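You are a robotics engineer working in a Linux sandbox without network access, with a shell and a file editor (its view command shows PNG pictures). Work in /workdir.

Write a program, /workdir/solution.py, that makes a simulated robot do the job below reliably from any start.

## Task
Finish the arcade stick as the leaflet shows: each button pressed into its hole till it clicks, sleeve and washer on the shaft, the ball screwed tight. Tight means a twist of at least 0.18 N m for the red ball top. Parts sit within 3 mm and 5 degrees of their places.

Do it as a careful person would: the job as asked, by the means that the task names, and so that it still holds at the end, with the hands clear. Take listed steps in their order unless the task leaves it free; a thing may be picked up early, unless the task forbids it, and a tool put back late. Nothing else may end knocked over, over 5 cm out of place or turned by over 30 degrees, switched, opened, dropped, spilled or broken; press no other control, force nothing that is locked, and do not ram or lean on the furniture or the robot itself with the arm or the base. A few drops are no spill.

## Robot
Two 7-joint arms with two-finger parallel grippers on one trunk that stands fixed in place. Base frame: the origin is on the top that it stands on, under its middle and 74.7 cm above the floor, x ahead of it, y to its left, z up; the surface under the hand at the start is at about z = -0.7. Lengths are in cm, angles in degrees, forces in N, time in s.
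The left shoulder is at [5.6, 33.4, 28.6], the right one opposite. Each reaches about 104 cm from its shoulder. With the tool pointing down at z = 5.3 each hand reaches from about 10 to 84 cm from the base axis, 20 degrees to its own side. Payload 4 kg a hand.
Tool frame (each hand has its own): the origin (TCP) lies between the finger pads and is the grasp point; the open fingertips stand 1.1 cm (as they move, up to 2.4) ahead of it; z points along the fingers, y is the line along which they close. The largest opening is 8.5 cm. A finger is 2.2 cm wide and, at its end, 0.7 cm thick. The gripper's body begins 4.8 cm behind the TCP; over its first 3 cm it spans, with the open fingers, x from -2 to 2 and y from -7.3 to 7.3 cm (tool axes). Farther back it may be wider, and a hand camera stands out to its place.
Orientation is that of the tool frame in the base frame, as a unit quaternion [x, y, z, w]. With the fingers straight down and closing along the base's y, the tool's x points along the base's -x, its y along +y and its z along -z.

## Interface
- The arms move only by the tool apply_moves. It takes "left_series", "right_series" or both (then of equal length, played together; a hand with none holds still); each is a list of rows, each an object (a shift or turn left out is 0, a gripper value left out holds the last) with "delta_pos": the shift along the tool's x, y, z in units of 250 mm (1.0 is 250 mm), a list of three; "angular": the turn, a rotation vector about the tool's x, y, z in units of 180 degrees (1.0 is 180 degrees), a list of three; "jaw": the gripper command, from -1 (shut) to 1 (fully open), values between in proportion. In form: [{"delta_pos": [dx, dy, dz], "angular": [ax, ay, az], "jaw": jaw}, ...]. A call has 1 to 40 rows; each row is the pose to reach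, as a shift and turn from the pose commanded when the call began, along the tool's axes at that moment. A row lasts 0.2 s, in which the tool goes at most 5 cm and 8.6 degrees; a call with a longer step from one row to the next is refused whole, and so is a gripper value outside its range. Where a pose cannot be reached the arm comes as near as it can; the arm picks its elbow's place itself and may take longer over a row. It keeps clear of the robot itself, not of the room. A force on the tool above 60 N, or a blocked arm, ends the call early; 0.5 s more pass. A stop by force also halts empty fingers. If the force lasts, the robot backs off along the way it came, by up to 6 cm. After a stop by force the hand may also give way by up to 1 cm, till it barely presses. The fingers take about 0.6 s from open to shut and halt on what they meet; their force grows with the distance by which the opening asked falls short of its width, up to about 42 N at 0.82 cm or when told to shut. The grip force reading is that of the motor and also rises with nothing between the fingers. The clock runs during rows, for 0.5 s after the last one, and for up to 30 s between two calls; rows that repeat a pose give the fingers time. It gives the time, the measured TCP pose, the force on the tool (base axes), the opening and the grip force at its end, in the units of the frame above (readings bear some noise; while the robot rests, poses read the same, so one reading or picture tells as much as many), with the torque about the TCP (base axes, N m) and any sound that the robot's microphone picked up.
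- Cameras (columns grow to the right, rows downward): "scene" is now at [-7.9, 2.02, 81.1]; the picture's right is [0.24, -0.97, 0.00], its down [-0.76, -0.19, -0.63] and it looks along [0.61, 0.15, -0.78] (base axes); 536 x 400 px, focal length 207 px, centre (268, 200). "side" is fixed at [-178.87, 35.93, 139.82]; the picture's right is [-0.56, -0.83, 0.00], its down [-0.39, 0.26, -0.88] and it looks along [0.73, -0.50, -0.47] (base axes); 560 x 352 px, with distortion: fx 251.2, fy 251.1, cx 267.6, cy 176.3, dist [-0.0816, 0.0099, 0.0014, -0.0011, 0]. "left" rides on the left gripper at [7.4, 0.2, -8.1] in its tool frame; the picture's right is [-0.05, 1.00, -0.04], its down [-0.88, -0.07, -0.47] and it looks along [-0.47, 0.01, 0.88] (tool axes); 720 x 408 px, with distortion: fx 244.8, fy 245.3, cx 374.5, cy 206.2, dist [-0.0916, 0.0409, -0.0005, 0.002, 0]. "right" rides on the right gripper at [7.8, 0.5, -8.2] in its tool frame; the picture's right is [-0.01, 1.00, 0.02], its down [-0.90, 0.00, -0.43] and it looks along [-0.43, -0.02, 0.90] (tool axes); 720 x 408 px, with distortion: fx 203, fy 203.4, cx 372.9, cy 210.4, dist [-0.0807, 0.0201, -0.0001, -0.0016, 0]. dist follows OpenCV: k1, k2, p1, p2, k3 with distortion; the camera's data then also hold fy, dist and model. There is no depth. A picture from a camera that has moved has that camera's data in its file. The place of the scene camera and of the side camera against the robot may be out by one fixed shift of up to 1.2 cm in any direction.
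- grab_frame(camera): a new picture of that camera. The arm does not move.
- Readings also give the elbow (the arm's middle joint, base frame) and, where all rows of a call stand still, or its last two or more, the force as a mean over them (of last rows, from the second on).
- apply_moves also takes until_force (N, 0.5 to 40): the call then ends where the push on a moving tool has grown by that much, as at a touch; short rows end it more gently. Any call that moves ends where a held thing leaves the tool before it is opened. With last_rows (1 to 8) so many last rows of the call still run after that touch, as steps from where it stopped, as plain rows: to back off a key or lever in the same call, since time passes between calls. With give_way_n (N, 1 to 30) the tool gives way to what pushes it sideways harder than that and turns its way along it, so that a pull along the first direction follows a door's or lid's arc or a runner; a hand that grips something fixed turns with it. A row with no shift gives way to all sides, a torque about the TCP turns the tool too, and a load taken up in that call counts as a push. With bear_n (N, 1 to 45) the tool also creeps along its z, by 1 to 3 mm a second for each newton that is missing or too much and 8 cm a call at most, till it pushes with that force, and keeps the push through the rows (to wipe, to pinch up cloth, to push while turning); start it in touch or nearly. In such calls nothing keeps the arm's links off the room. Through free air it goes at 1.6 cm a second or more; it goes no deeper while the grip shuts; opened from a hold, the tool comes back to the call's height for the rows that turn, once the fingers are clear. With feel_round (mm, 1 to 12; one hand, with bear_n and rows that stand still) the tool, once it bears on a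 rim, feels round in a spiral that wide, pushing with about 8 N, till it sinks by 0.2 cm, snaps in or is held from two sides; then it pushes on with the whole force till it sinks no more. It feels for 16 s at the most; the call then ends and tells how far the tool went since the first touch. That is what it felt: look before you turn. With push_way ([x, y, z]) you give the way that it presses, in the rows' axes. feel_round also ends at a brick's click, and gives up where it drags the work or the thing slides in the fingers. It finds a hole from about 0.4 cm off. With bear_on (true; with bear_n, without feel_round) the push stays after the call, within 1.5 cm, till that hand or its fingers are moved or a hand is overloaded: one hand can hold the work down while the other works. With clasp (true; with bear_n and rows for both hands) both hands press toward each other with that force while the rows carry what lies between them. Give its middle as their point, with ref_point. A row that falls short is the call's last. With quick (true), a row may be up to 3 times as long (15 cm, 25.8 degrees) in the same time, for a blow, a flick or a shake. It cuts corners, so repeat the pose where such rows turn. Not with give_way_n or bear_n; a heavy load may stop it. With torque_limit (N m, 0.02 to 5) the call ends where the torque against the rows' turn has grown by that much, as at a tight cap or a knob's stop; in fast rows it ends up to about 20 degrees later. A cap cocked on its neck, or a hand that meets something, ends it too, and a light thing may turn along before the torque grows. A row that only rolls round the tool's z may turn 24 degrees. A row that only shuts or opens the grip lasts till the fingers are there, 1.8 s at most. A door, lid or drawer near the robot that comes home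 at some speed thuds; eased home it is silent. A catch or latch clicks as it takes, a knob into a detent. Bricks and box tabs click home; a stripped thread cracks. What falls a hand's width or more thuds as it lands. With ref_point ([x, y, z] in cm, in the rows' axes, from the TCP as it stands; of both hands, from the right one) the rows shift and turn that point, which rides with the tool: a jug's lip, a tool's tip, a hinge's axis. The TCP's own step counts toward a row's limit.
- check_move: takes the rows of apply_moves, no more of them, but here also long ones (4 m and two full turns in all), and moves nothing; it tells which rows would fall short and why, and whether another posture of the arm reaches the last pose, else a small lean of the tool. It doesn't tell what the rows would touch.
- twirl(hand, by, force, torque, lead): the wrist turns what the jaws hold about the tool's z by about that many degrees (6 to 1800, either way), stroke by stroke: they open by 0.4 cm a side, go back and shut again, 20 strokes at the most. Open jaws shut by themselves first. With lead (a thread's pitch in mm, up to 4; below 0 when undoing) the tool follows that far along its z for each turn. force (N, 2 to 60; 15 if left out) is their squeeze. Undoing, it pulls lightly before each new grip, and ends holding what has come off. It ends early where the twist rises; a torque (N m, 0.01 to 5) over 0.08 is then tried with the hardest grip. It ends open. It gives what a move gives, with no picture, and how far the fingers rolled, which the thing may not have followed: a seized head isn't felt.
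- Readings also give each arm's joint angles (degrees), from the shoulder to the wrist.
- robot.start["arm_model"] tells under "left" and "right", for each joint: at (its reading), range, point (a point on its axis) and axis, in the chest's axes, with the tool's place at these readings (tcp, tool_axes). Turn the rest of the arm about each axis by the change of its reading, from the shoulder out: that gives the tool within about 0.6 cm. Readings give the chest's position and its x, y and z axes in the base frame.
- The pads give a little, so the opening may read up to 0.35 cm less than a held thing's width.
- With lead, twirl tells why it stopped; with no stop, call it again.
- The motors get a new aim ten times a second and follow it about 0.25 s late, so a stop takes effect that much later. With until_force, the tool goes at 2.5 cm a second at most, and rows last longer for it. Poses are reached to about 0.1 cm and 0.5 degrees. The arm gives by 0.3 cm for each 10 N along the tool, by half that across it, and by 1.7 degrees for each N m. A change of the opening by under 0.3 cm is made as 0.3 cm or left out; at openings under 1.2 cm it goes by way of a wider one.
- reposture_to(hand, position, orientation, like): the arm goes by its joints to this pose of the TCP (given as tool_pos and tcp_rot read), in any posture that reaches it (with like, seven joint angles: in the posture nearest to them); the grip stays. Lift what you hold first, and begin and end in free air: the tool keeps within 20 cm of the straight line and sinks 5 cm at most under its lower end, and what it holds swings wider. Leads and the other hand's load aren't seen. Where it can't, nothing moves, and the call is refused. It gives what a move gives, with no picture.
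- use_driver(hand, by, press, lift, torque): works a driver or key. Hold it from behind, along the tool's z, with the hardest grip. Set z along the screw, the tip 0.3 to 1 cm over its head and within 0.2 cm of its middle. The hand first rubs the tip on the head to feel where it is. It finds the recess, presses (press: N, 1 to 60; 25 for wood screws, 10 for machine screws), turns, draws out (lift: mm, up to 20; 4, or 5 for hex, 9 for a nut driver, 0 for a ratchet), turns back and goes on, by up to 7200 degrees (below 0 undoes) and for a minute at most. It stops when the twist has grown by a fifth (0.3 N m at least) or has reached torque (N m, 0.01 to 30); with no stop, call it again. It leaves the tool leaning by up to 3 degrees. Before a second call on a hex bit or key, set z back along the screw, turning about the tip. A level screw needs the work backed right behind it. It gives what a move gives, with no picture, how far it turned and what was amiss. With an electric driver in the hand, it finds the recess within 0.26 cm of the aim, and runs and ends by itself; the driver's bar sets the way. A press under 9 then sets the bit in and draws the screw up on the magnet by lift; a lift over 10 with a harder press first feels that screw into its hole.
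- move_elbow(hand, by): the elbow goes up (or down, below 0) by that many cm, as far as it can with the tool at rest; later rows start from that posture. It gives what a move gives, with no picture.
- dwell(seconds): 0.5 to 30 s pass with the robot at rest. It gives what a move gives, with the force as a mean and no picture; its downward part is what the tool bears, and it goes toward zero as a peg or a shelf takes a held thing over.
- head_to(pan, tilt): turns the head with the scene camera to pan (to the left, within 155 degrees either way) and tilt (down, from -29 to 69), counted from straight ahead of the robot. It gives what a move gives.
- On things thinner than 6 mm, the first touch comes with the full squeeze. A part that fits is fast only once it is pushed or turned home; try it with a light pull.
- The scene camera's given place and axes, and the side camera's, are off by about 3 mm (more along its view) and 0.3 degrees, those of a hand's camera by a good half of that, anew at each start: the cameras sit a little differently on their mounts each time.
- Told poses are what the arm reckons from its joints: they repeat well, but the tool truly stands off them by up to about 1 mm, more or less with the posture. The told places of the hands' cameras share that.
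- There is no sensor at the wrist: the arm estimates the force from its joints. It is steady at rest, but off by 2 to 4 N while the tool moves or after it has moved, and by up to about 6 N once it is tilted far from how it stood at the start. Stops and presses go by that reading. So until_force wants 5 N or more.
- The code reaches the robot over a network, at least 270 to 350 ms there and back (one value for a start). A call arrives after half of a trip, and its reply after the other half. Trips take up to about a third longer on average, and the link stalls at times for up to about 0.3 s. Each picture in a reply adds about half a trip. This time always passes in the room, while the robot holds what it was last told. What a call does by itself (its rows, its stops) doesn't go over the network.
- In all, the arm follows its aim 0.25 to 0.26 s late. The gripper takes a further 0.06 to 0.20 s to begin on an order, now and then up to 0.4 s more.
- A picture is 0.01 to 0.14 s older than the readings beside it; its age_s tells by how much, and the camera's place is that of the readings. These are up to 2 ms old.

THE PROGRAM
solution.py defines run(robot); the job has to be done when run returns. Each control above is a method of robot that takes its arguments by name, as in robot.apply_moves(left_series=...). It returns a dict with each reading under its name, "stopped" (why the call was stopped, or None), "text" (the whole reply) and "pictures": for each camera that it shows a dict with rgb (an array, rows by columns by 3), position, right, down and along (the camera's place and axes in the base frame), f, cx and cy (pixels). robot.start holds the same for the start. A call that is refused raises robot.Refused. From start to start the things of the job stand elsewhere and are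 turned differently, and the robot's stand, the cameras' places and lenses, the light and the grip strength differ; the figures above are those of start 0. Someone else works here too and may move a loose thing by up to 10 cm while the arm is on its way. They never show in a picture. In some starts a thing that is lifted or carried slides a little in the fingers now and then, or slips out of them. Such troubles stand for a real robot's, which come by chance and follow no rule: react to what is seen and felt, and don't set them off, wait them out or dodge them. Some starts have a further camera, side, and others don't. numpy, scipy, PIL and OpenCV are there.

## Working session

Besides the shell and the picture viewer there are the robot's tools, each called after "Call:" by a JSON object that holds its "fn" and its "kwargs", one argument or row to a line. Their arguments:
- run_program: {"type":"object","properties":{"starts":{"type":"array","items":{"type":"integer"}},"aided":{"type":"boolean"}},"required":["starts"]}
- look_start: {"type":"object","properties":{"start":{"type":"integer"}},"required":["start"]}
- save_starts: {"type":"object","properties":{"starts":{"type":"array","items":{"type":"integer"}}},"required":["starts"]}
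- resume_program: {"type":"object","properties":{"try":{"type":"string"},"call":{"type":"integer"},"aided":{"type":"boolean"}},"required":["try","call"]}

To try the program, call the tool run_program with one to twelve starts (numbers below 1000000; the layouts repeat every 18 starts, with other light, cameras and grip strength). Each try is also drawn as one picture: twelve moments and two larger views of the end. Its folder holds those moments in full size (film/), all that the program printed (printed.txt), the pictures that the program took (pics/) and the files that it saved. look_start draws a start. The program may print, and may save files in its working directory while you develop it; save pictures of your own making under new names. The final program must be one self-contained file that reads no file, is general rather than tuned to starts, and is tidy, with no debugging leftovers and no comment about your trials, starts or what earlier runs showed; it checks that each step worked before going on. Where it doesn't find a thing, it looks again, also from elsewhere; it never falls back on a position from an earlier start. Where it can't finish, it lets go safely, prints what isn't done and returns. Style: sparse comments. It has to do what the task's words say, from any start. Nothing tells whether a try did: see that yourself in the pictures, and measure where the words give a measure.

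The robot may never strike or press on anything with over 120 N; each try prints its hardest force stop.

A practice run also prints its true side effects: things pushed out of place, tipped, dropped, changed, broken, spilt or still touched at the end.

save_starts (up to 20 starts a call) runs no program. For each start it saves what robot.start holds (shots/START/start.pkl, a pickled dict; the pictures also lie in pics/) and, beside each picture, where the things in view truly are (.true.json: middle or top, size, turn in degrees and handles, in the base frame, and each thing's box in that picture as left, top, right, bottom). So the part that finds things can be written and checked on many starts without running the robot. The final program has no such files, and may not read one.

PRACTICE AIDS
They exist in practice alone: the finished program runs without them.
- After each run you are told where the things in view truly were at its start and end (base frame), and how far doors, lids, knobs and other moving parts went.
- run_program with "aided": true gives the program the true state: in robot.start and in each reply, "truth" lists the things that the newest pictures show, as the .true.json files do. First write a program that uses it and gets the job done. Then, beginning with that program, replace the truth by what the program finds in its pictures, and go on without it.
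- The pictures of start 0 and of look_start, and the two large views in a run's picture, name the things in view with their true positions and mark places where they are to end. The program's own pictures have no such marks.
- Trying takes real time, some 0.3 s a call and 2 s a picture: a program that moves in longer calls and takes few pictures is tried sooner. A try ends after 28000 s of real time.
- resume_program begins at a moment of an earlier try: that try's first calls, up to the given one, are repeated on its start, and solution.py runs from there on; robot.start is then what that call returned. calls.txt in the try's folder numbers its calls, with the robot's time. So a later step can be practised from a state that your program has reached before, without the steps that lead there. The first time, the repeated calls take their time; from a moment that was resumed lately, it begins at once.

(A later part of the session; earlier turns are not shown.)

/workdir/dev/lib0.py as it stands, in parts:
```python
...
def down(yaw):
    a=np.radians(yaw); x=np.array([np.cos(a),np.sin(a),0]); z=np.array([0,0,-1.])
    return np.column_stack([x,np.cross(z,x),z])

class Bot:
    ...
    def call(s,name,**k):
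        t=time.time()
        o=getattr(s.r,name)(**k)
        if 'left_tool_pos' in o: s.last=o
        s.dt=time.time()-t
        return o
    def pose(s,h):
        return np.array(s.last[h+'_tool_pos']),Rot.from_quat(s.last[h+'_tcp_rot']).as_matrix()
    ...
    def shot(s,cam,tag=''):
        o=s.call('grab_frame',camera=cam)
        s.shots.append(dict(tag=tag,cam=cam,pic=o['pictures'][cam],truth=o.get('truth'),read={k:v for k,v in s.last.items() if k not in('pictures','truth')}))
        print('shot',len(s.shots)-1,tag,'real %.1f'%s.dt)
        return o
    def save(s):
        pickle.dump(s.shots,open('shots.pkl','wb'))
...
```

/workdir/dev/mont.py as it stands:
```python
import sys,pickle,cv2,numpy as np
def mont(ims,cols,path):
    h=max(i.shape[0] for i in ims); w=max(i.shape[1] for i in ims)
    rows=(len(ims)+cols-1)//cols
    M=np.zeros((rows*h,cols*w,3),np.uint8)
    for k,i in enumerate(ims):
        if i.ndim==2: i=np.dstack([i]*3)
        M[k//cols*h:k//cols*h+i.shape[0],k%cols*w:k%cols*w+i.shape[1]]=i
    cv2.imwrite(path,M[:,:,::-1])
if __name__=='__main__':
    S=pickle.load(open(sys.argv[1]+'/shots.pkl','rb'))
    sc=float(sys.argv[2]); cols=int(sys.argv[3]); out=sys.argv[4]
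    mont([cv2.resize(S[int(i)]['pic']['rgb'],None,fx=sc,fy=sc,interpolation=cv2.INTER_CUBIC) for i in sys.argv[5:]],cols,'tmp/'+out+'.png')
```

View /workdir/tmp/a.png

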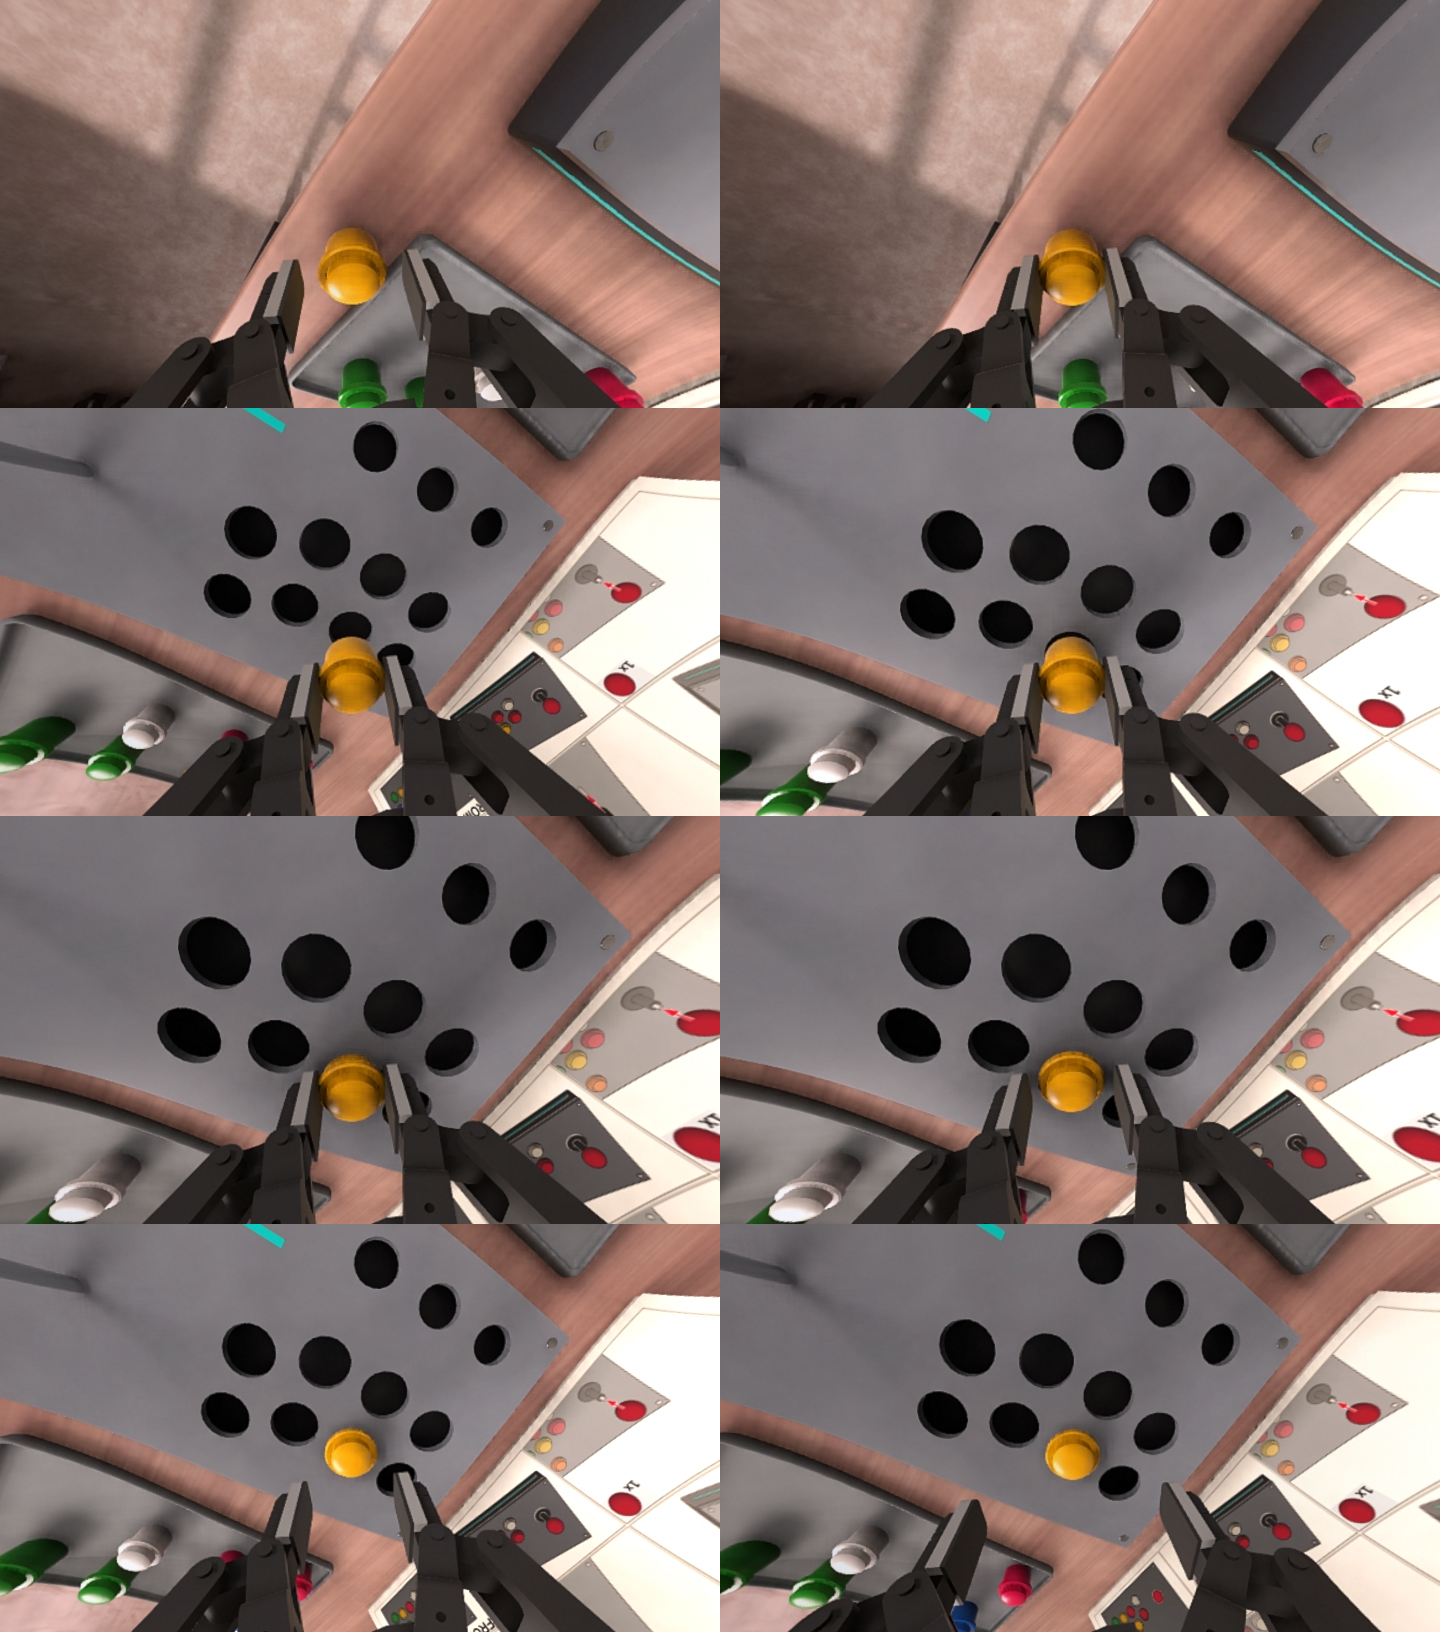

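```bash
cd /workdir; cat >> dev/lib0.py <<'E'

class Bot2(Bot):
    def __init__(s,robot):
        super().__init__(robot); s.cmd={h:s.pose(h) for h in('left','right')}; s.base=set(robot.start)
    def post(s,h,p,R):
        super().post(h,p,R); s.cmd[h]=(np.array(p,float),R)
    def show(s,h,o,tag):
        q,Q=s.pose(h); p,R=s.cmd[h]
        print(tag,h,np.round(p,2),'err',np.round(q-p,2),'ang',np.round(Rot.from_matrix(Q.T@R).as_rotvec(degrees=True),2),'F',o[h+'_wrist_force'],'T',o[h+'_torque'],'w',o[h+'_width'],o[h+'_grasp_force'],'t',o['time'],'real %.1f'%s.dt,{k:v for k,v in o.items() if k not in s.base and 'allow' not in k and 'mean' not in k},o['stopped'])
    def go(s,h,p,R=None,jaw=None,step=4.5,hold=0,**k):
        p0,R0=s.cmd[h]; p=np.array(p,float)
        if R is None: R=R0
        d=R0.T@(p-p0); w=Rot.from_matrix(R0.T@R).as_rotvec(degrees=True)
        n=int(max(1,np.ceil(np.linalg.norm(d)/step),np.ceil(np.linalg.norm(w)/8)))
        rows=[dict(delta_pos=list(d*(i+1)/n/25),angular=list(w*(i+1)/n/180)) for i in range(n)]
        rows+= [dict(rows[-1]) for _ in range(hold)]
        if jaw is not None:
            for r in rows: r['jaw']=jaw
        o=s.call('apply_moves',**{h+'_series':rows},**k)
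        if o['stopped'] and np.linalg.norm(p-p0)>0:
            u=(p-p0)/np.linalg.norm(p-p0); p=p0+u*(u@(s.pose(h)[0]-p0))
        s.cmd[h]=(p,R)
        s.show(h,o,'go')
        return o
    def sync(s,h): s.cmd[h]=s.pose(h)
    def tr(s,h,name):
        o=s.shot(h); print('   TRUTH',[t for t in o['truth'] if name in t['name']])
E
cat dev/lib0.py > solution.py; cat >> solution.py <<'E'

def run(robot):
    b=Bot2(robot)
    a=np.radians(-123); RC=np.array([[np.cos(a),-np.sin(a),0],[np.sin(a),np.cos(a),0],[0,0,1]]); oc=np.array([54.5,-7.9,4.2])
    sh=oc+RC@[-9.2,-1.8,0]; Z=np.array([0,0,1.])
    h='right'; R=down(-35)
    b.go('left',[40,35,32])
    b.post(h,[60,-25,33],down(0))
    print(robot.check_move(right_series=[dict(delta_pos=[.1,0,0])])['text'])
    print(robot.check_move(right_series=[dict(delta_pos=[1,0,0])])['text'])
    def onto(z0,z1,name,R):
        b.go(h,sh+Z*(z0+3),R); b.tr(h,name)
        b.go(h,sh+Z*(z0+.4),R); b.tr(h,name)
        o=b.go(h,sh+Z*z1,R,step=.2,until_force=6); b.tr(h,name)
        if o['stopped']:
            o=b.call('apply_moves',right_series=[{}]*3,bear_n=8,feel_round=3); b.show(h,o,'feel'); b.sync(h); b.tr(h,name)
    c=np.array([70.7,-31.6,.2])
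    b.go(h,c+Z*9,R,jaw=-.2); b.shot(h); b.go(h,c+Z*4,R); b.shot(h); b.go(h,c+Z*4,R,jaw=-1); b.tr(h,'sleeve')
    b.go(h,c+Z*12,R)
    onto(8.3,4.1,'sleeve',R)
    b.go(h,b.cmd[h][0],R,jaw=-.2); b.tr(h,'sleeve')
    b.go(h,sh+Z*11,R); b.shot(h)
    c=np.array([74.1,-24.3,1.0])
    b.go(h,c+Z*12,R,jaw=.3); b.go(h,c+Z*5,R); b.shot(h); b.go(h,c+Z*1.9,R); b.shot(h); b.go(h,c+Z*1.9,R,jaw=-1); b.tr(h,'washer')
    b.go(h,c+Z*12,R)
    onto(6.2,2.45,'washer',R)
    b.go(h,b.cmd[h][0],R,jaw=.3); b.tr(h,'washer')
    b.go(h,sh+Z*11,R); b.shot(h)
    c=np.array([76.2,-17.5,.2])
    b.go(h,c+Z*10,R,jaw=.2); b.go(h,c+Z*6,R); b.shot(h); b.go(h,c+Z*2.8,R); b.shot(h); b.go(h,c+Z*2.8,R,jaw=-1); b.tr(h,'ball')
    b.go(h,c+Z*10,R); b.go(h,[68,-12,15],R)
    R=down(35)
    b.go(h,sh+Z*10,R); b.tr(h,'ball')
    b.go(h,sh+Z*7.5,R); b.tr(h,'ball')
    o=b.go(h,sh+Z*6,R,step=.1,until_force=6); b.tr(h,'ball')
    o=b.call('apply_moves',right_series=[{}]*5,bear_n=6); b.show(h,o,'bear'); b.sync(h); b.tr(h,'ball')
    for i in range(6):
        o=b.call('twirl',hand=h,by=360 if i<2 else 900,force=20,torque=.25,lead=1.0); b.show(h,o,'twirl'); print(o['text']); b.sync(h); b.tr(h,'ball')
        if o['stopped']: break
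    b.go(h,sh+Z*16,jaw=1); b.tr(h,'ball')
    b.save()
E
```

```text
(no output)
```

Call:
{"fn": "run_program", "kwargs": {
  "starts": [4],
  "aided": true
}}

```text
start 4: the program ran to its end; ended at 291 s after 70 calls; force stops 0; side effects: none; picture: runs/006_start4/film.png
truly, at the start (base frame, cm): arcade stick case middle [54.5, -7.9, 4.1], turned -123.0 degrees; shaft sleeve middle [70.7, -31.6, 1.9], turned 163.0 degrees; dust washer middle [74.1, -24.3, 1.1], turned -57.0 degrees; large red button middle [31.2, -4.4, 1.8], turned -77.0 degrees; large yellow button middle [27.6, 8.8, 1.8], turned 146.0 degrees; large green button middle [34.2, 13.2, 1.8], turned -101.0 degrees; large blue button middle [25.2, 3.1, 1.8], turned 166.0 degrees; large white button middle [37.9, 8.6, 1.8], turned 66.0 degrees; large red button middle [33.6, 2.1, 1.8], turned 156.0 degrees; large yellow button middle [48.6, 17.7, 1.3], turned 173.0 degrees; large green button middle [37.8, 18.0, 1.8], turned 119.0 degrees; small orange button middle [73.0, -14.4, 1.8], turned 33.0 degrees; small purple button middle [67.3, -17.9, 1.8], turned 80.0 degrees; small white button middle [65.4, -24.3, 1.8], turned -69.0 degrees; red ball top middle [76.2, -17.5, 1.8], turned 2.0 degrees; arcade stick leaflet middle [33.8, -30.9, 12.9], turned 147.0 degrees
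truly, at the end (base frame, cm): arcade stick case middle [54.5, -7.9, 4.1], turned -123.0 degrees; shaft sleeve middle [58.0, 0.9, 5.9], turned 163.0 degrees; dust washer middle [58.0, 0.9, 4.3], turned -57.0 degrees; large red button middle [31.2, -4.4, 1.8], turned -77.0 degrees; large yellow button middle [27.6, 8.8, 1.8], turned 146.0 degrees; large green button middle [34.2, 13.2, 1.8], turned -101.0 degrees; large blue button middle [25.2, 3.1, 1.8], turned 166.0 degrees; large white button middle [37.9, 8.6, 1.8], turned 66.0 degrees; large red button middle [33.6, 2.1, 1.8], turned 156.0 degrees; large yellow button middle [48.6, 17.7, 1.3], turned 173.0 degrees; large green button middle [37.8, 18.0, 1.8], turned 119.0 degrees; small orange button middle [73.0, -14.4, 1.8], turned 33.0 degrees; small purple button middle [67.3, -17.9, 1.8], turned 80.0 degrees; small white button middle [65.4, -24.3, 1.8], turned -69.0 degrees; red ball top middle [58.0, 0.8, 9.2], turned 57.0 degrees; button tray middle [34.1, 7.7, 0.2], turned 140.0 degrees
, 1.0, 0.0, 0.0]
left_wrist_force: [1.0, -1.4, -0.6]
left_mean force: [1.07, -1.56, -0.48]
left_torque: [0.17, 0.15, 0.02]
left_width: 8.5
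left_grasp_force: 0.0
left_joint angles: [-49.0, 9.3, -52.5, 97.9, 7.6, 76.5, 175.1]
left_elbow: [9.49, 38.29, 70.22]
right_tool_pos: [57.96, 0.78, 10.58]
right_tcp_rot: [-0.294, 0.956, -0.005, 0.002]
right_wrist_force: [0.7, 1.1, 0.4]
right_mean force: [0.48, 0.86, -0.32]
right_torque: [-0.17, 0.02, -0.03]
right_width: 5.03
right_grasp_force: 0.0
right_joint angles: [47.9, 54.8, 33.7, 62.8, -28.3, 69.9, -162.3]
right_elbow: [29.71, -7.81, 52.52]
chest position: [0.01, -0.01, 28.58]
chest axes: [[1.0, 0.0, 0.0], [0.0, 1.0, 0.0], [0.0, 0.0, 1.0]]
head pan, tilt: [-0.2, 60.8]
fingers rolled: 720.0
strokes: 5
shot 27  real 0.9
   TRUTH [{'name': 'red ball top', 'centre': [58.0, 0.8, 9.2], 'size': [3.5, 3.5, 3.3], 'yaw': 70.0, 'tilt': 0, 'foot_top_z': [7.6, 10.9]}]
twirl right [57.96  0.78 10.58] err [-0.05 -0.03 -0.03] ang [2.5000e-01 4.0000e-02 1.6888e+02] F [0.0, 1.2, -0.8] T [-0.16, 0.15, 0.11] w 5.03 0.1 t 288.2 real 23.3 {'fingers rolled': 11.0, 'strokes': 2} the twist at the wrist rose to the torque asked for
time: 288.2
left_tool_pos: [39.98, 35.02, 32.01]
left_tcp_rot: [0.0, 1.0, 0.0, 0.0]
left_wrist_force: [1.2, -1.6, -0.4]
left_mean force: [1.1, -1.6, -0.48]
left_torque: [0.19, 0.19, 0.02]
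left_width: 8.5
left_grasp_force: 0.1
left_joint angles: [-49.0, 9.3, -52.5, 97.9, 7.6, 76.5, 175.1]
left_elbow: [9.49, 38.29, 70.22]
right_tool_pos: [57.91, 0.75, 10.55]
right_tcp_rot: [0.98, 0.2, 0.001, 0.005]
right_wrist_force: [0.0, 1.2, -0.8]
right_mean force: [0.04, 1.14, -0.8]
right_torque: [-0.16, 0.15, 0.11]
right_width: 5.03
right_grasp_force: 0.1
right_joint angles: [31.0, 52.4, -4.9, 61.8, 4.9, 66.1, -12.9]
right_elbow: [34.79, -16.3, 54.3]
chest position: [0.01, -0.01, 28.58]
chest axes: [[1.0, 0.0, 0.0], [0.0, 1.0, 0.0], [0.0, 0.0, 1.0]]
head pan, tilt: [-0.2, 60.8]
fingers rolled: 11.0
strokes: 2
stopped: the twist at the wrist rose to the torque asked for
shot 28  real 1.0
   TRUTH [{'name': 'red ball top', 'centre': [58.0, 0.8, 9.2], 'size': [3.5, 3.5, 3.3], 'yaw': 57.0, 'tilt': 0, 'foot_top_z': [7.6, 10.9]}]
go right [58.   0.8 20.2] err [ 0.01 -0.01  0.02] ang [ 0.02 -0.11 -0.  ] F [0.7, 0.4, -0.6] T [-0.04, 0.06, 0.1] w 8.5 0.2 t 290.4 real 1.1 {} None
shot 29  real 0.8
   TRUTH [{'name': 'red ball top', 'centre': [58.0, 0.8, 9.2], 'size': [3.5, 3.5, 3.3], 'yaw': 57.0, 'tilt': 0, 'foot_top_z': [7.6, 10.9]}]
```

```bash
cd /workdir; grep -v -e '^right_' -e '^left_' -e '^chest' -e '^head' -e '^shot' -e '^time' runs/006_start4/printed.txt | sed -e "s/'size': \[[0-9., ]*\], //" | cut -c1-360 | head -110; python3 dev/mont.py runs/006_start4 1 2 a 3 4 7 11 12 15 19 29
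```

```text
go left [40. 35. 32.] err [-0.05  0.02  0.  ] ang [-0.11  0.    0.  ] F [0.3, -1.7, -0.4] T [0.24, -0.04, 0.03] w 8.5 0.0 t 2.1 real 1.6 {} None
post right [ 60 -25  33] [ 8. 33. -0. 56. -0. 90. -8.] 0.0 -> [59.97, -25.0, 33.03] [7.6, 33.3, -1.7, 56.4, 1.0, 90.2, -8.8] None t 10.9 real 6.0
every row is in reach
right hand would fall short: row 1 (row 1: joint 4, 6 at its end (1 is at the shoulder); short by 14.9 cm and 0.0 degrees; no clear posture reaches the last pose from here)
go right [ 70.7 -31.6   9.2] err [-0.04  0.03 -0.07] ang [ 0.14  0.07 -0.17] F [0.0, -0.9, 1.6] T [-0.02, -0.03, 0.09] w 3.43 0.1 t 13.9 real 1.5 {} None
go right [ 70.7 -31.6   4.2] err [ 0.02  0.02 -0.03] ang [ 0.11 -0.03 -0.17] F [1.9, -1.1, 1.2] T [0.03, 0.34, 0.01] w 3.43 0.1 t 15.7 real 1.0 {} None
go right [ 70.7 -31.6   4.2] err [0.02 0.01 0.01] ang [-0.03 -0.11 -0.17] F [1.9, -1.1, 1.1] T [0.04, 0.35, 0.01] w 1.29 43.9 t 17.7 real 1.4 {} None
   TRUTH [{'name': 'shaft sleeve', 'centre': [70.8, -31.5, 1.9], 'yaw': 163.0, 'tilt': 1, 'foot_top_z': [0.2, 3.6]}]
go right [ 70.7 -31.6  12.2] err [-0.04  0.04 -0.03] ang [ 0.11 -0.03 -0.17] F [1.2, -0.4, -0.8] T [0.05, 0.25, -0.08] w 1.29 43.4 t 19.6 real 1.8 {} None
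go right [58.   0.8 15.5] err [-0.01 -0.06 -0.03] ang [ 0.07  0.22 -0.02] F [0.5, 0.4, -0.6] T [-0.12, 0.12, 0.07] w 1.29 43.6 t 22.9 real 4.1 {} None
   TRUTH [{'name': 'shaft sleeve', 'centre': [58.0, 0.8, 13.2], 'yaw': 163.0, 'tilt': 1, 'foot_top_z': [11.5, 14.9]}]
go right [58.   0.8 12.9] err [ 0.04  0.02 -0.01] ang [ 0.07  0.22 -0.17] F [1.4, 1.5, -0.8] T [-0.26, 0.12, 0.0] w 1.29 43.9 t 25.2 real 2.2 {} None
   TRUTH [{'name': 'shaft sleeve', 'centre': [58.0, 0.9, 10.5], 'yaw': 163.0, 'tilt': 1, 'foot_top_z': [8.8, 12.2]}]
go right [58.    0.8   8.38] err [-0.04 -0.06  0.  ] ang [ 0.07  0.22 -0.17] F [-0.2, -1.0, -2.0] T [0.07, -0.03, 0.1] w 1.29 43.8 t 31.7 real 7.6 {'stopped in row 24 (right hand)': "the force on the tool changed by as much as was asked; the commanded pose now lies on the row's line, as far along as the tool got"} stopped in row 24 (right hand): the force on
   TRUTH [{'name': 'shaft sleeve', 'centre': [58.0, 0.8, 6.1], 'yaw': 163.0, 'tilt': 1, 'foot_top_z': [4.4, 7.8]}]
feel right [58.    0.8   8.38] err [-0.06 -0.15 -0.2 ] ang [-1.16  0.13  0.31] F [1.8, -0.9, 0.5] T [0.01, 0.34, -0.07] w 1.29 43.8 t 40.0 real 11.5 {'the right tool went since the first touch': [-0.03, -0.11, -0.01], 'stopped in row 3 (right hand)': 'it sank and bears again, or is held from two sides; the commanded pose is now the measured one'} stopped in 
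   TRUTH [{'name': 'shaft sleeve', 'centre': [58.0, 0.8, 5.9], 'yaw': 164.0, 'tilt': 1, 'foot_top_z': [4.2, 7.6]}]
go right [57.94  0.65  8.18] err [-0.03 -0.01 -0.04] ang [ 0.11 -0.03 -0.17] F [1.1, 1.3, 2.1] T [-0.14, 0.18, 0.03] w 3.43 0.0 t 42.0 real 1.7 {} None
   TRUTH [{'name': 'shaft sleeve', 'centre': [58.0, 0.8, 5.9], 'yaw': 163.0, 'tilt': 0, 'foot_top_z': [4.2, 7.6]}]
go right [58.   0.8 15.2] err [-0.07 -0.05  0.04] ang [-0.03 -0.11 -0.17] F [0.7, 1.7, -0.7] T [-0.12, 0.22, -0.07] w 3.43 0.1 t 43.8 real 0.9 {} None
go right [ 74.1 -24.3  13. ] err [-0.04 -0.06 -0.04] ang [-0.15  0.29 -0.17] F [-0.9, 2.0, -2.3] T [-0.35, -0.14, 0.03] w 5.58 0.0 t 46.4 real 1.7 {} None
go right [ 74.1 -24.3   6. ] err [-0.03 -0.03  0.05] ang [ 0.    0.   -0.28] F [-0.6, 1.0, -1.2] T [-0.16, -0.17, -0.09] w 5.58 0.1 t 47.7 real 1.0 {} None
go right [ 74.1 -24.3   2.9] err [-0.03  0.02 -0.02] ang [ 0.    0.   -0.28] F [-1.1, -1.2, 0.7] T [0.2, -0.1, -0.03] w 5.58 0.0 t 49.4 real 0.9 {} None
go right [ 74.1 -24.3   2.9] err [0.   0.   0.03] ang [ 0.    0.   -0.28] F [-0.4, -0.9, 1.7] T [0.17, 0.01, 0.0] w 3.78 43.7 t 51.3 real 1.7 {} None
   TRUTH [{'name': 'dust washer', 'centre': [74.1, -24.2, 1.1], 'yaw': -57.0, 'tilt': 1, 'foot_top_z': [1.0, 1.3]}]
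go right [ 74.1 -24.3  13. ] err [-0.04 -0.09  0.  ] ang [ 0.11 -0.03 -0.28] F [0.4, 1.0, -0.2] T [-0.09, 0.01, 0.0] w 3.78 43.8 t 53.2 real 2.5 {} None
go right [58.   0.8 13.4] err [-0.03 -0.01  0.  ] ang [-0.07 -0.22 -0.17] F [2.2, 0.4, -0.1] T [-0.01, 0.24, -0.07] w 3.78 44.0 t 55.6 real 3.3 {} None
   TRUTH [{'name': 'dust washer', 'centre': [58.0, 1.0, 11.6], 'yaw': -57.0, 'tilt': 1, 'foot_top_z': [11.4, 11.8]}]
go right [58.   0.8 10.8] err [-0.05 -0.04 -0.01] ang [-0.03 -0.11 -0.17] F [-1.0, 1.9, -0.7] T [-0.23, -0.08, 0.25] w 3.78 43.6 t 57.3 real 1.7 {} None
   TRUTH [{'name': 'dust washer', 'centre': [58.0, 0.9, 9.0], 'yaw': -57.0, 'tilt': 1, 'foot_top_z': [8.8, 9.2]}]
go right [58.    0.8   6.65] err [-0.03 -0.03  0.03] ang [-0.03 -0.11 -0.17] F [-0.8, 0.2, 1.1] T [-0.16, -0.17, -0.03] w 3.78 43.8 t 62.9 real 7.3 {} None
   TRUTH [{'name': 'dust washer', 'centre': [58.0, 0.9, 4.9], 'yaw': -57.0, 'tilt': 1, 'foot_top_z': [4.7, 5.1]}]
go right [58.    0.8   6.65] err [-0.02 -0.03  0.05] ang [-0.03 -0.11 -0.17] F [-0.8, 0.2, 1.1] T [-0.16, -0.18, -0.03] w 5.54 0.0 t 64.8 real 1.6 {} None
   TRUTH [{'name': 'dust washer', 'centre': [58.0, 0.9, 4.3], 'yaw': -57.0, 'tilt': 0, 'foot_top_z': [4.2, 4.5]}]
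go right [58.   0.8 15.2] err [-0.06 -0.05  0.03] ang [-0.03 -0.11 -0.17] F [0.5, 1.3, -2.4] T [-0.26, 0.31, 0.06] w 5.54 0.0 t 66.5 real 0.9 {} None
go right [ 76.2 -17.5  10.2] err [-0.01  0.03  0.  ] ang [ 0.07  0.22 -0.06] F [0.0, 1.3, 0.1] T [-0.19, -0.12, -0.01] w 5.11 0.1 t 69.2 real 1.5 {} None
go right [ 76.2 -17.5   6.2] err [-0.01 -0.04  0.17] ang [-0.11  0.03 -0.17] F [-0.5, 0.7, -0.6] T [-0.03, 0.05, 0.05] w 5.11 0.1 t 70.3 real 0.9 {} None
go right [ 76.2 -17.5   3. ] err [ 0.09 -0.01  0.3 ] ang [-0.18 -0.18 -0.17] F [2.2, -0.5, 1.5] T [0.01, 0.26, 0.02] w 5.11 0.1 t 71.8 real 0.8 {} None
go right [ 76.2 -17.5   3. ] err [-0.03 -0.07  0.  ] ang [ 0.    0.   -0.17] F [1.3, -0.2, 0.0] T [-0.1, 0.12, 0.12] w 3.43 43.6 t 74.1 real 1.7 {} None
   TRUTH [{'name': 'red ball top', 'centre': [76.2, -17.5, 1.8], 'yaw': 2.0, 'tilt': 0, 'foot_top_z': [0.2, 3.5]}]
go right [ 76.2 -17.5  10.2] err [ 0.   -0.05  0.03] ang [ 0.    0.   -0.17] F [0.0, 0.9, -0.1] T [-0.19, 0.07, 0.19] w 3.43 43.8 t 75.9 real 1.7 {} None
go right [ 68. -12.  15.] err [-0.02 -0.06 -0.03] ang [ 0.    0.   -0.17] F [0.9, 1.1, -1.5] T [-0.22, 0.09, 0.0] w 3.43 44.3 t 77.6 real 1.7 {} None
go right [58.   0.8 14.2] err [-0.03 -0.05  0.03] ang [ 0.18  0.18 -0.09] F [-0.6, 0.7, -2.0] T [0.01, -0.28, -0.03] w 3.43 43.6 t 80.3 real 2.6 {} None
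   TRUTH [{'name': 'red ball top', 'centre': [58.0, 0.8, 13.1], 'yaw': 72.0, 'tilt': 0, 'foot_top_z': [11.4, 14.8]}]
go right [58.   0.8 11.7] err [0.06 0.02 0.09] ang [ 0.07  0.14 -0.31] F [-0.2, 1.3, -1.2] T [-0.31, -0.02, 0.1] w 3.43 44.0 t 81.7 real 1.2 {} None
   TRUTH [{'name': 'red ball top', 'centre': [58.0, 0.8, 10.5], 'yaw': 71.0, 'tilt': 0, 'foot_top_z': [8.8, 12.2]}]
go right [58.    0.8  11.01] err [-0.04 -0.05  0.  ] ang [ 0.07  0.14 -0.2 ] F [1.5, 0.0, 0.0] T [-0.01, 0.22, 0.01] w 3.43 43.4 t 85.5 real 3.8 {'stopped in row 12 (right hand)': "the force on the tool changed by as much as was asked; the commanded pose now lies on the row's line, as far along as the tool got"} stopped in row 12 (right hand): the force on t
   TRUTH [{'name': 'red ball top', 'centre': [58.0, 0.8, 9.8], 'yaw': 71.0, 'tilt': 0, 'foot_top_z': [8.2, 11.5]}]
bear right [58.    0.8  11.01] err [-0.04 -0.05 -0.01] ang [ 0.07  0.14 -0.2 ] F [-0.5, -1.3, 5.8] T [-0.06, 0.28, 0.03] w 3.43 43.7 t 87.7 real 2.6 {} None
   TRUTH [{'name': 'red ball top', 'centre': [58.0, 0.8, 9.8], 'yaw': 71.0, 'tilt': 0, 'foot_top_z': [8.2, 11.5]}]
twirl right [57.96  0.75 11.  ] err [-0.02 -0.05 -0.1 ] ang [-4.0000e-02  7.4000e-01 -1.7978e+02] F [1.8, -1.2, -0.8] T [0.06, 0.22, 0.06] w 5.03 0.1 t 111.2 real 26.0 {'fingers rolled': 360.0, 'strokes': 3} None
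fingers rolled: 360.0
strokes: 3
   TRUTH [{'name': 'red ball top', 'centre': [58.0, 0.8, 9.7], 'yaw': 71.0, 'tilt': 0, 'foot_top_z': [8.1, 11.4]}]
twirl right [57.94  0.7  10.9 ] err [ 0.02  0.01 -0.07] ang [-0.25  0.04 -0.  ] F [1.3, 0.3, -1.2] T [0.13, 0.28, 0.08] w 5.03 0.0 t 144.5 real 34.1 {'fingers rolled': 360.0, 'strokes': 3} None
fingers rolled: 360.0
strokes: 3
   TRUTH [{'name': 'red ball top', 'centre': [58.0, 0.8, 9.6], 'yaw': 71.0, 'tilt': 0, 'foot_top_z': [8.0, 11.3]}]
twirl right [57.96  0.71 10.83] err [ 0.02  0.06 -0.15] ang [-0.8  -0.13 -0.11] F [1.1, 0.1, 0.0] T [-0.04, 0.15, -0.06] w 5.03 0.1 t 204.8 real 62.6 {'fingers rolled': 720.0, 'strokes': 5} None
fingers rolled: 720.0
strokes: 5
   TRUTH [{'name': 'red ball top', 'centre': [58.0, 0.8, 9.4], 'yaw': 70.0, 'tilt': 0, 'foot_top_z': [7.8, 11.1]}]
twirl right [57.98  0.77 10.68] err [-0.02  0.01 -0.1 ] ang [ 0.04  0.25 -0.73] F [0.7, 1.1, 0.4] T [-0.17, 0.02, -0.03] w 5.03 0.0 t 266.1 real 64.1 {'fingers rolled': 720.0, 'strokes': 5} None
fingers rolled: 720.0
strokes: 5
   TRUTH [{'name': 'red ball top', 'centre': [58.0, 0.8, 9.2], 'yaw': 70.0, 'tilt': 0, 'foot_top_z': [7.6, 10.9]}]
twirl right [57.96  0.78 10.58] err [-0.05 -0.03 -0.03] ang [2.5000e-01 4.0000e-02 1.6888e+02] F [0.0, 1.2, -0.8] T [-0.16, 0.15, 0.11] w 5.03 0.1 t 288.2 real 23.3 {'fingers rolled': 11.0, 'strokes': 2} the twist at the wrist rose to the torque asked for
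fingers rolled: 11.0
strokes: 2
stopped: the twist at the wrist rose to the torque asked for
   TRUTH [{'name': 'red ball top', 'centre': [58.0, 0.8, 9.2], 'yaw': 57.0, 'tilt': 0, 'foot_top_z': [7.6, 10.9]}]
go right [58.   0.8 20.2] err [ 0.01 -0.01  0.02] ang [ 0.02 -0.11 -0.  ] F [0.7, 0.4, -0.6] T [-0.04, 0.06, 0.1] w 8.5 0.2 t 290.4 real 1.1 {} None
   TRUTH [{'name': 'red ball top', 'centre': [58.0, 0.8, 9.2], 'yaw': 57.0, 'tilt': 0, 'foot_top_z': [7.6, 10.9]}]
```

View /workdir/tmp/a.png

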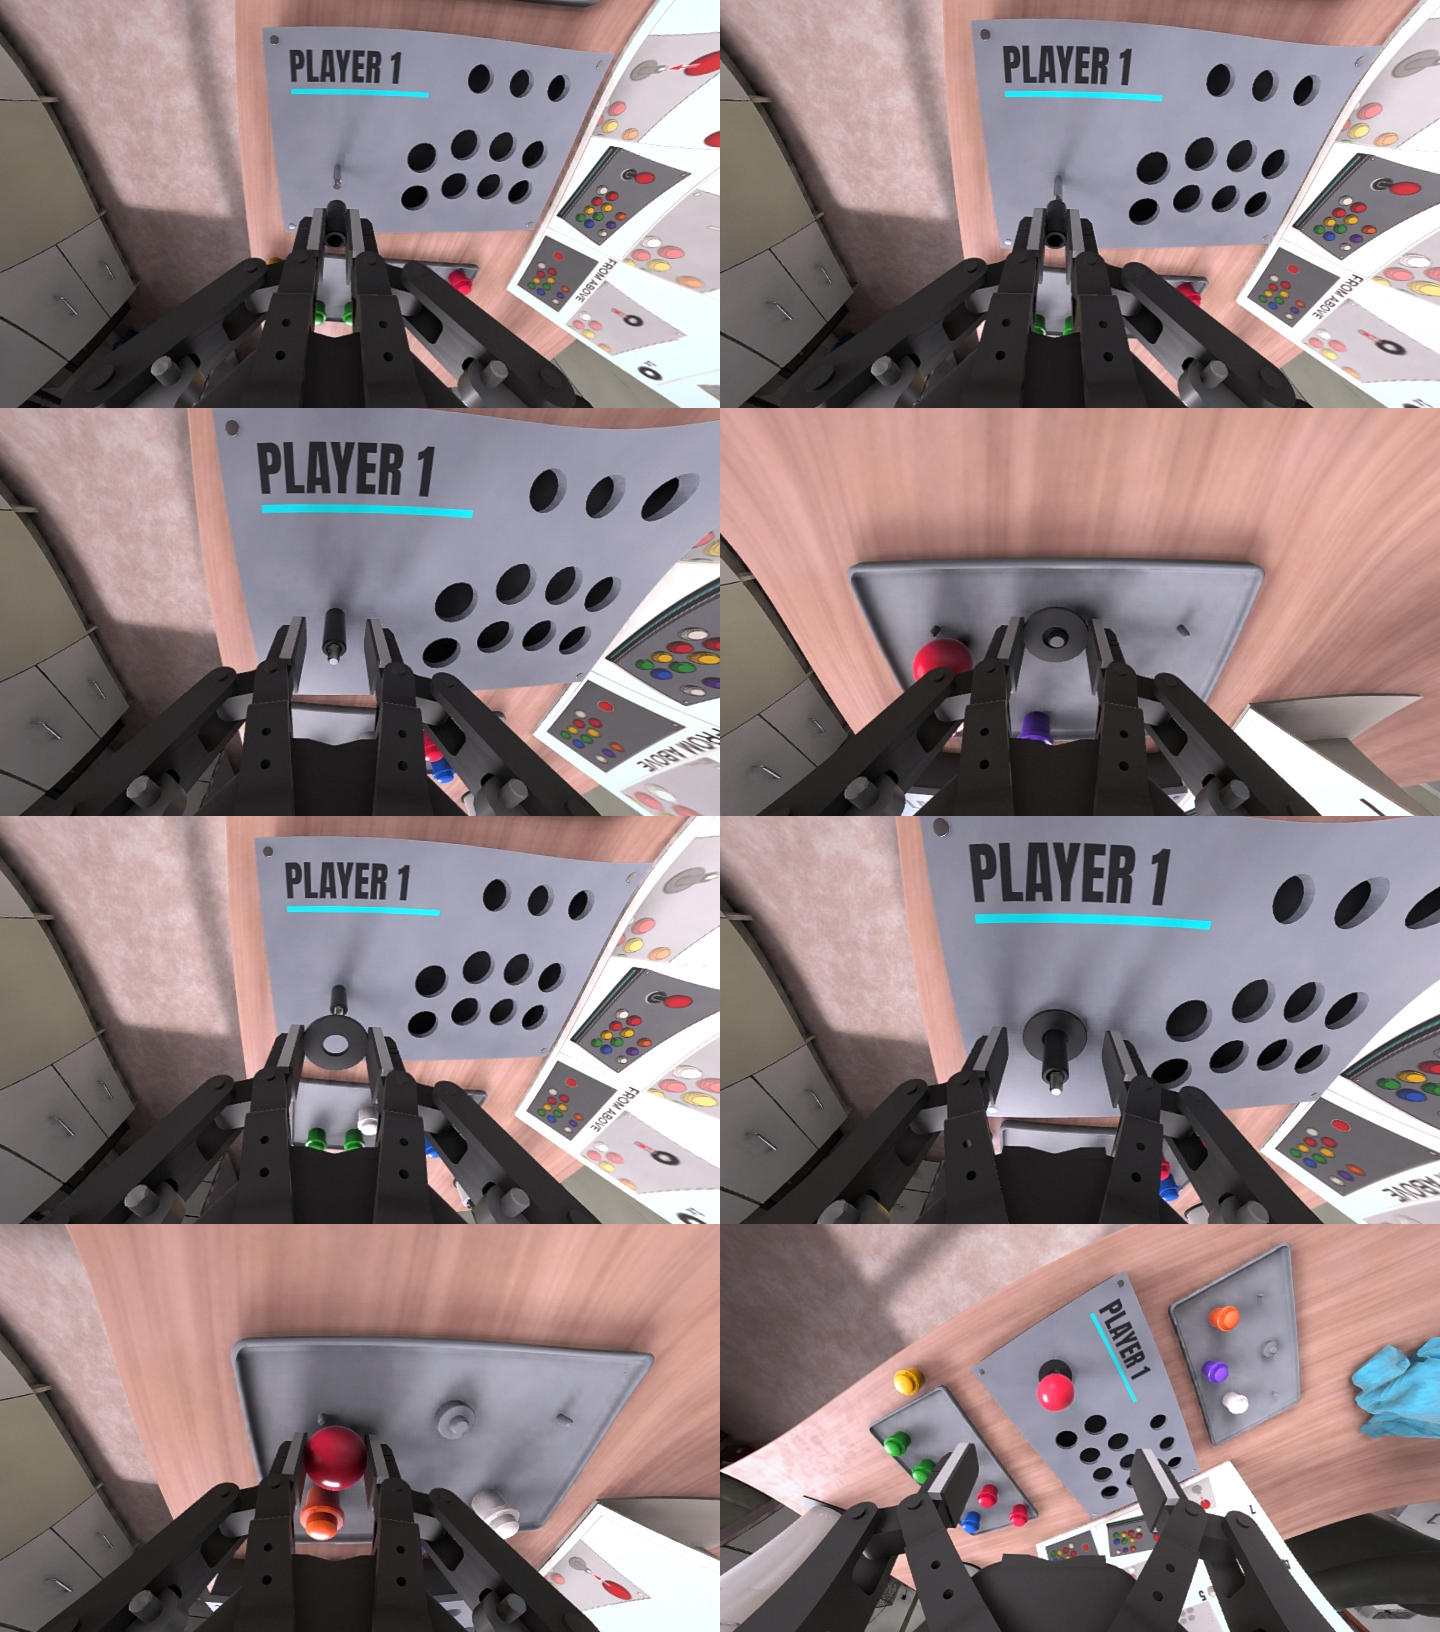

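```bash
cd /workdir; tail -16 runs/006_start4/calls.txt; cat dev/lib0.py > solution.py; cat >> solution.py <<'E'

def run(robot):
    b=Bot2(robot); h='right'
    p,R=b.cmd[h]
    b.go(h,p,R@Rot.from_euler('z',100,degrees=True).as_matrix())
    p,R=b.cmd[h]
    b.go(h,p,R,jaw=-1)
    b.go(h,p,R@Rot.from_euler('z',-30,degrees=True).as_matrix())
    for a in range(-26,110,4):
        o=b.go(h,p,R@Rot.from_euler('z',a,degrees=True).as_matrix())
        print('A',a,o['right_torque'],[(t['yaw'],t['centre']) for t in o['truth'] if 'ball' in t['name'] or 'case' in t['name']],o.get('heard'))
E
```

```text
55 85.5 s apply_moves
56 85.8 s grab_frame
57 87.7 s apply_moves
58 88.1 s grab_frame
59 111.2 s twirl
60 111.5 s grab_frame
61 144.5 s twirl
62 144.8 s grab_frame
63 204.8 s twirl
64 205.1 s grab_frame
65 266.1 s twirl
66 266.4 s grab_frame
67 288.2 s twirl
68 288.6 s grab_frame
69 290.4 s apply_moves
70 290.7 s grab_frame
```

Call:
{"fn": "resume_program", "kwargs": {
  "try": "006_start4",
  "call": 66,
  "aided": true
}}

```text
start 4: the program ran to its end; ended at 308 s after 37 calls; force stops 0; side effects: as ball is still touched; picture: runs/007_start4/film.png
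truly, at the start (base frame, cm): arcade stick case middle [54.5, -7.9, 4.1], turned -123.0 degrees; shaft sleeve middle [70.7, -31.6, 1.9], turned 163.0 degrees; dust washer middle [74.1, -24.3, 1.1], turned -57.0 degrees; large red button middle [31.2, -4.4, 1.8], turned -77.0 degrees; large yellow button middle [27.6, 8.8, 1.8], turned 146.0 degrees; large green button middle [34.2, 13.2, 1.8], turned -101.0 degrees; large blue button middle [25.2, 3.1, 1.8], turned 166.0 degrees; large white button middle [37.9, 8.6, 1.8], turned 66.0 degrees; large red button middle [33.6, 2.1, 1.8], turned 156.0 degrees; large yellow button middle [48.6, 17.7, 1.3], turned 173.0 degrees; large green button middle [37.8, 18.0, 1.8], turned 119.0 degrees; small orange button middle [73.0, -14.4, 1.8], turned 33.0 degrees; small purple button middle [67.3, -17.9, 1.8], turned 80.0 degrees; small white button middle [65.4, -24.3, 1.8], turned -69.0 degrees; red ball top middle [76.2, -17.5, 1.8], turned 2.0 degrees; arcade stick leaflet middle [33.8, -30.9, 12.9], turned 147.0 degrees
truly, at the end (base frame, cm): arcade stick case middle [54.5, -7.9, 4.1], turned -123.0 degrees; shaft sleeve middle [58.0, 0.9, 5.9], turned 163.0 degrees; dust washer middle [58.0, 0.9, 4.3], turned -57.0 degrees; large red button middle [31.2, -4.4, 1.8], turned -77.0 degrees; large yellow button middle [27.6, 8.8, 1.8], turned 146.0 degrees; large green button middle [34.2, 13.2, 1.8], turned -101.0 degrees; large blue button middle [25.2, 3.1, 1.8], turned 166.0 degrees; large white button middle [37.9, 8.6, 1.8], turned 66.0 degrees; large red button middle [33.6, 2.1, 1.8], turned 156.0 degrees; large yellow button middle [48.6, 17.7, 1.3], turned 173.0 degrees; large green button middle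 [37.8, 18.0, 1.8], turned 119.0 degrees; small orange button middle [73.0, -14.4, 1.8], turned 33.0 degrees; small purple button middle [67.3, -17.9, 1.8], turned 80.0 degrees; small white button middle [65.4, -24.3, 1.8], turned -69.0 degrees; red ball top middle [58.0, 0.8, 9.2], turned 70.0 degrees; button tray middle [34.1, 7.7, 0.2], turned 140.0 degrees
23.0, [54.5, -7.9, 4.1]), (70.0, [58.0, 0.8, 9.2])] None
go right [57.96  0.79 10.59] err [ 0.01 -0.05  0.04] ang [-1.0000e-02  4.5000e-01  1.5296e+02] F [0.7, 1.1, 2.3] T [-0.29, 0.37, 0.02] w 3.47 43.9 t 302.9 real 2.2 {'right hand out of reach, approached as far as the arm can': 'row 1 (row 1: joint 7 at its end (1 is at the shoulder); short by 0.0 cm and 4.0 degrees)'} None
A 86 [-0.29, 0.37, 0.02] [(-123.0, [54.5, -7.9, 4.1]), (70.0, [58.0, 0.8, 9.2])] None
go right [57.96  0.79 10.59] err [ 0.01 -0.05  0.04] ang [1.0000e-02 4.6000e-01 1.5696e+02] F [0.9, 1.0, 2.0] T [-0.35, 0.37, 0.11] w 3.47 43.8 t 303.9 real 2.2 {'right hand out of reach, approached as far as the arm can': 'row 1 (row 1: joint 7 at its end (1 is at the shoulder); short by 0.0 cm and 4.0 degrees)'} None
A 90 [-0.35, 0.37, 0.11] [(-123.0, [54.5, -7.9, 4.1]), (70.0, [58.0, 0.8, 9.2])] None
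go right [57.96  0.79 10.59] err [ 0.01 -0.05  0.04] ang [3.0000e-02 4.6000e-01 1.6096e+02] F [0.7, 0.3, 2.0] T [0.1, 0.3, -0.13] w 3.47 44.1 t 304.9 real 2.1 {'right hand out of reach, approached as far as the arm can': 'row 1 (row 1: joint 7 at its end (1 is at the shoulder); short by 0.0 cm and 4.0 degrees)'} None
A 94 [0.1, 0.3, -0.13] [(-123.0, [54.5, -7.9, 4.1]), (70.0, [58.0, 0.8, 9.2])] None
go right [57.96  0.79 10.59] err [ 0.01 -0.05  0.04] ang [4.0000e-02 4.7000e-01 1.6496e+02] F [0.7, 0.5, 1.8] T [-0.18, 0.34, 0.21] w 3.47 43.7 t 306.0 real 2.1 {'right hand out of reach, approached as far as the arm can': 'row 1 (row 1: joint 7 at its end (1 is at the shoulder); short by 0.0 cm and 4.0 degrees)'} None
A 98 [-0.18, 0.34, 0.21] [(-123.0, [54.5, -7.9, 4.1]), (70.0, [58.0, 0.8, 9.2])] None
go right [57.96  0.79 10.59] err [ 0.01 -0.05  0.04] ang [6.0000e-02 4.8000e-01 1.6896e+02] F [0.7, 0.7, 1.8] T [-0.24, 0.33, 0.2] w 3.47 44.2 t 307.1 real 2.4 {'right hand out of reach, approached as far as the arm can': 'row 1 (row 1: joint 7 at its end (1 is at the shoulder); short by 0.0 cm and 4.0 degrees)'} None
A 102 [-0.24, 0.33, 0.2] [(-123.0, [54.5, -7.9, 4.1]), (70.0, [58.0, 0.8, 9.2])] None
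go right [57.96  0.79 10.59] err [ 0.01 -0.05  0.04] ang [8.0000e-02 4.9000e-01 1.7296e+02] F [0.6, 0.7, 2.2] T [-0.04, 0.35, -0.11] w 3.47 44.3 t 308.1 real 2.3 {'right hand out of reach, approached as far as the arm can': 'row 1 (row 1: joint 7 at its end (1 is at the shoulder); short by 0.0 cm and 4.0 degrees)'} None
A 106 [-0.04, 0.35, -0.11] [(-123.0, [54.5, -7.9, 4.1]), (70.0, [58.0, 0.8, 9.2])] None
```

```bash
cd /workdir; sed -i "s/from_euler('z',100,/from_euler('z',-160,/; s/range(-26,110,4)/range(-18,90,3)/; s/print('A',a,o\['right_torque'\]/print('A',a,round(Rot.from_matrix(R.T@b.pose(h)[1]).as_rotvec(degrees=True)[2],1),o['right_torque']/" solution.py
```

```text
(no output)
```

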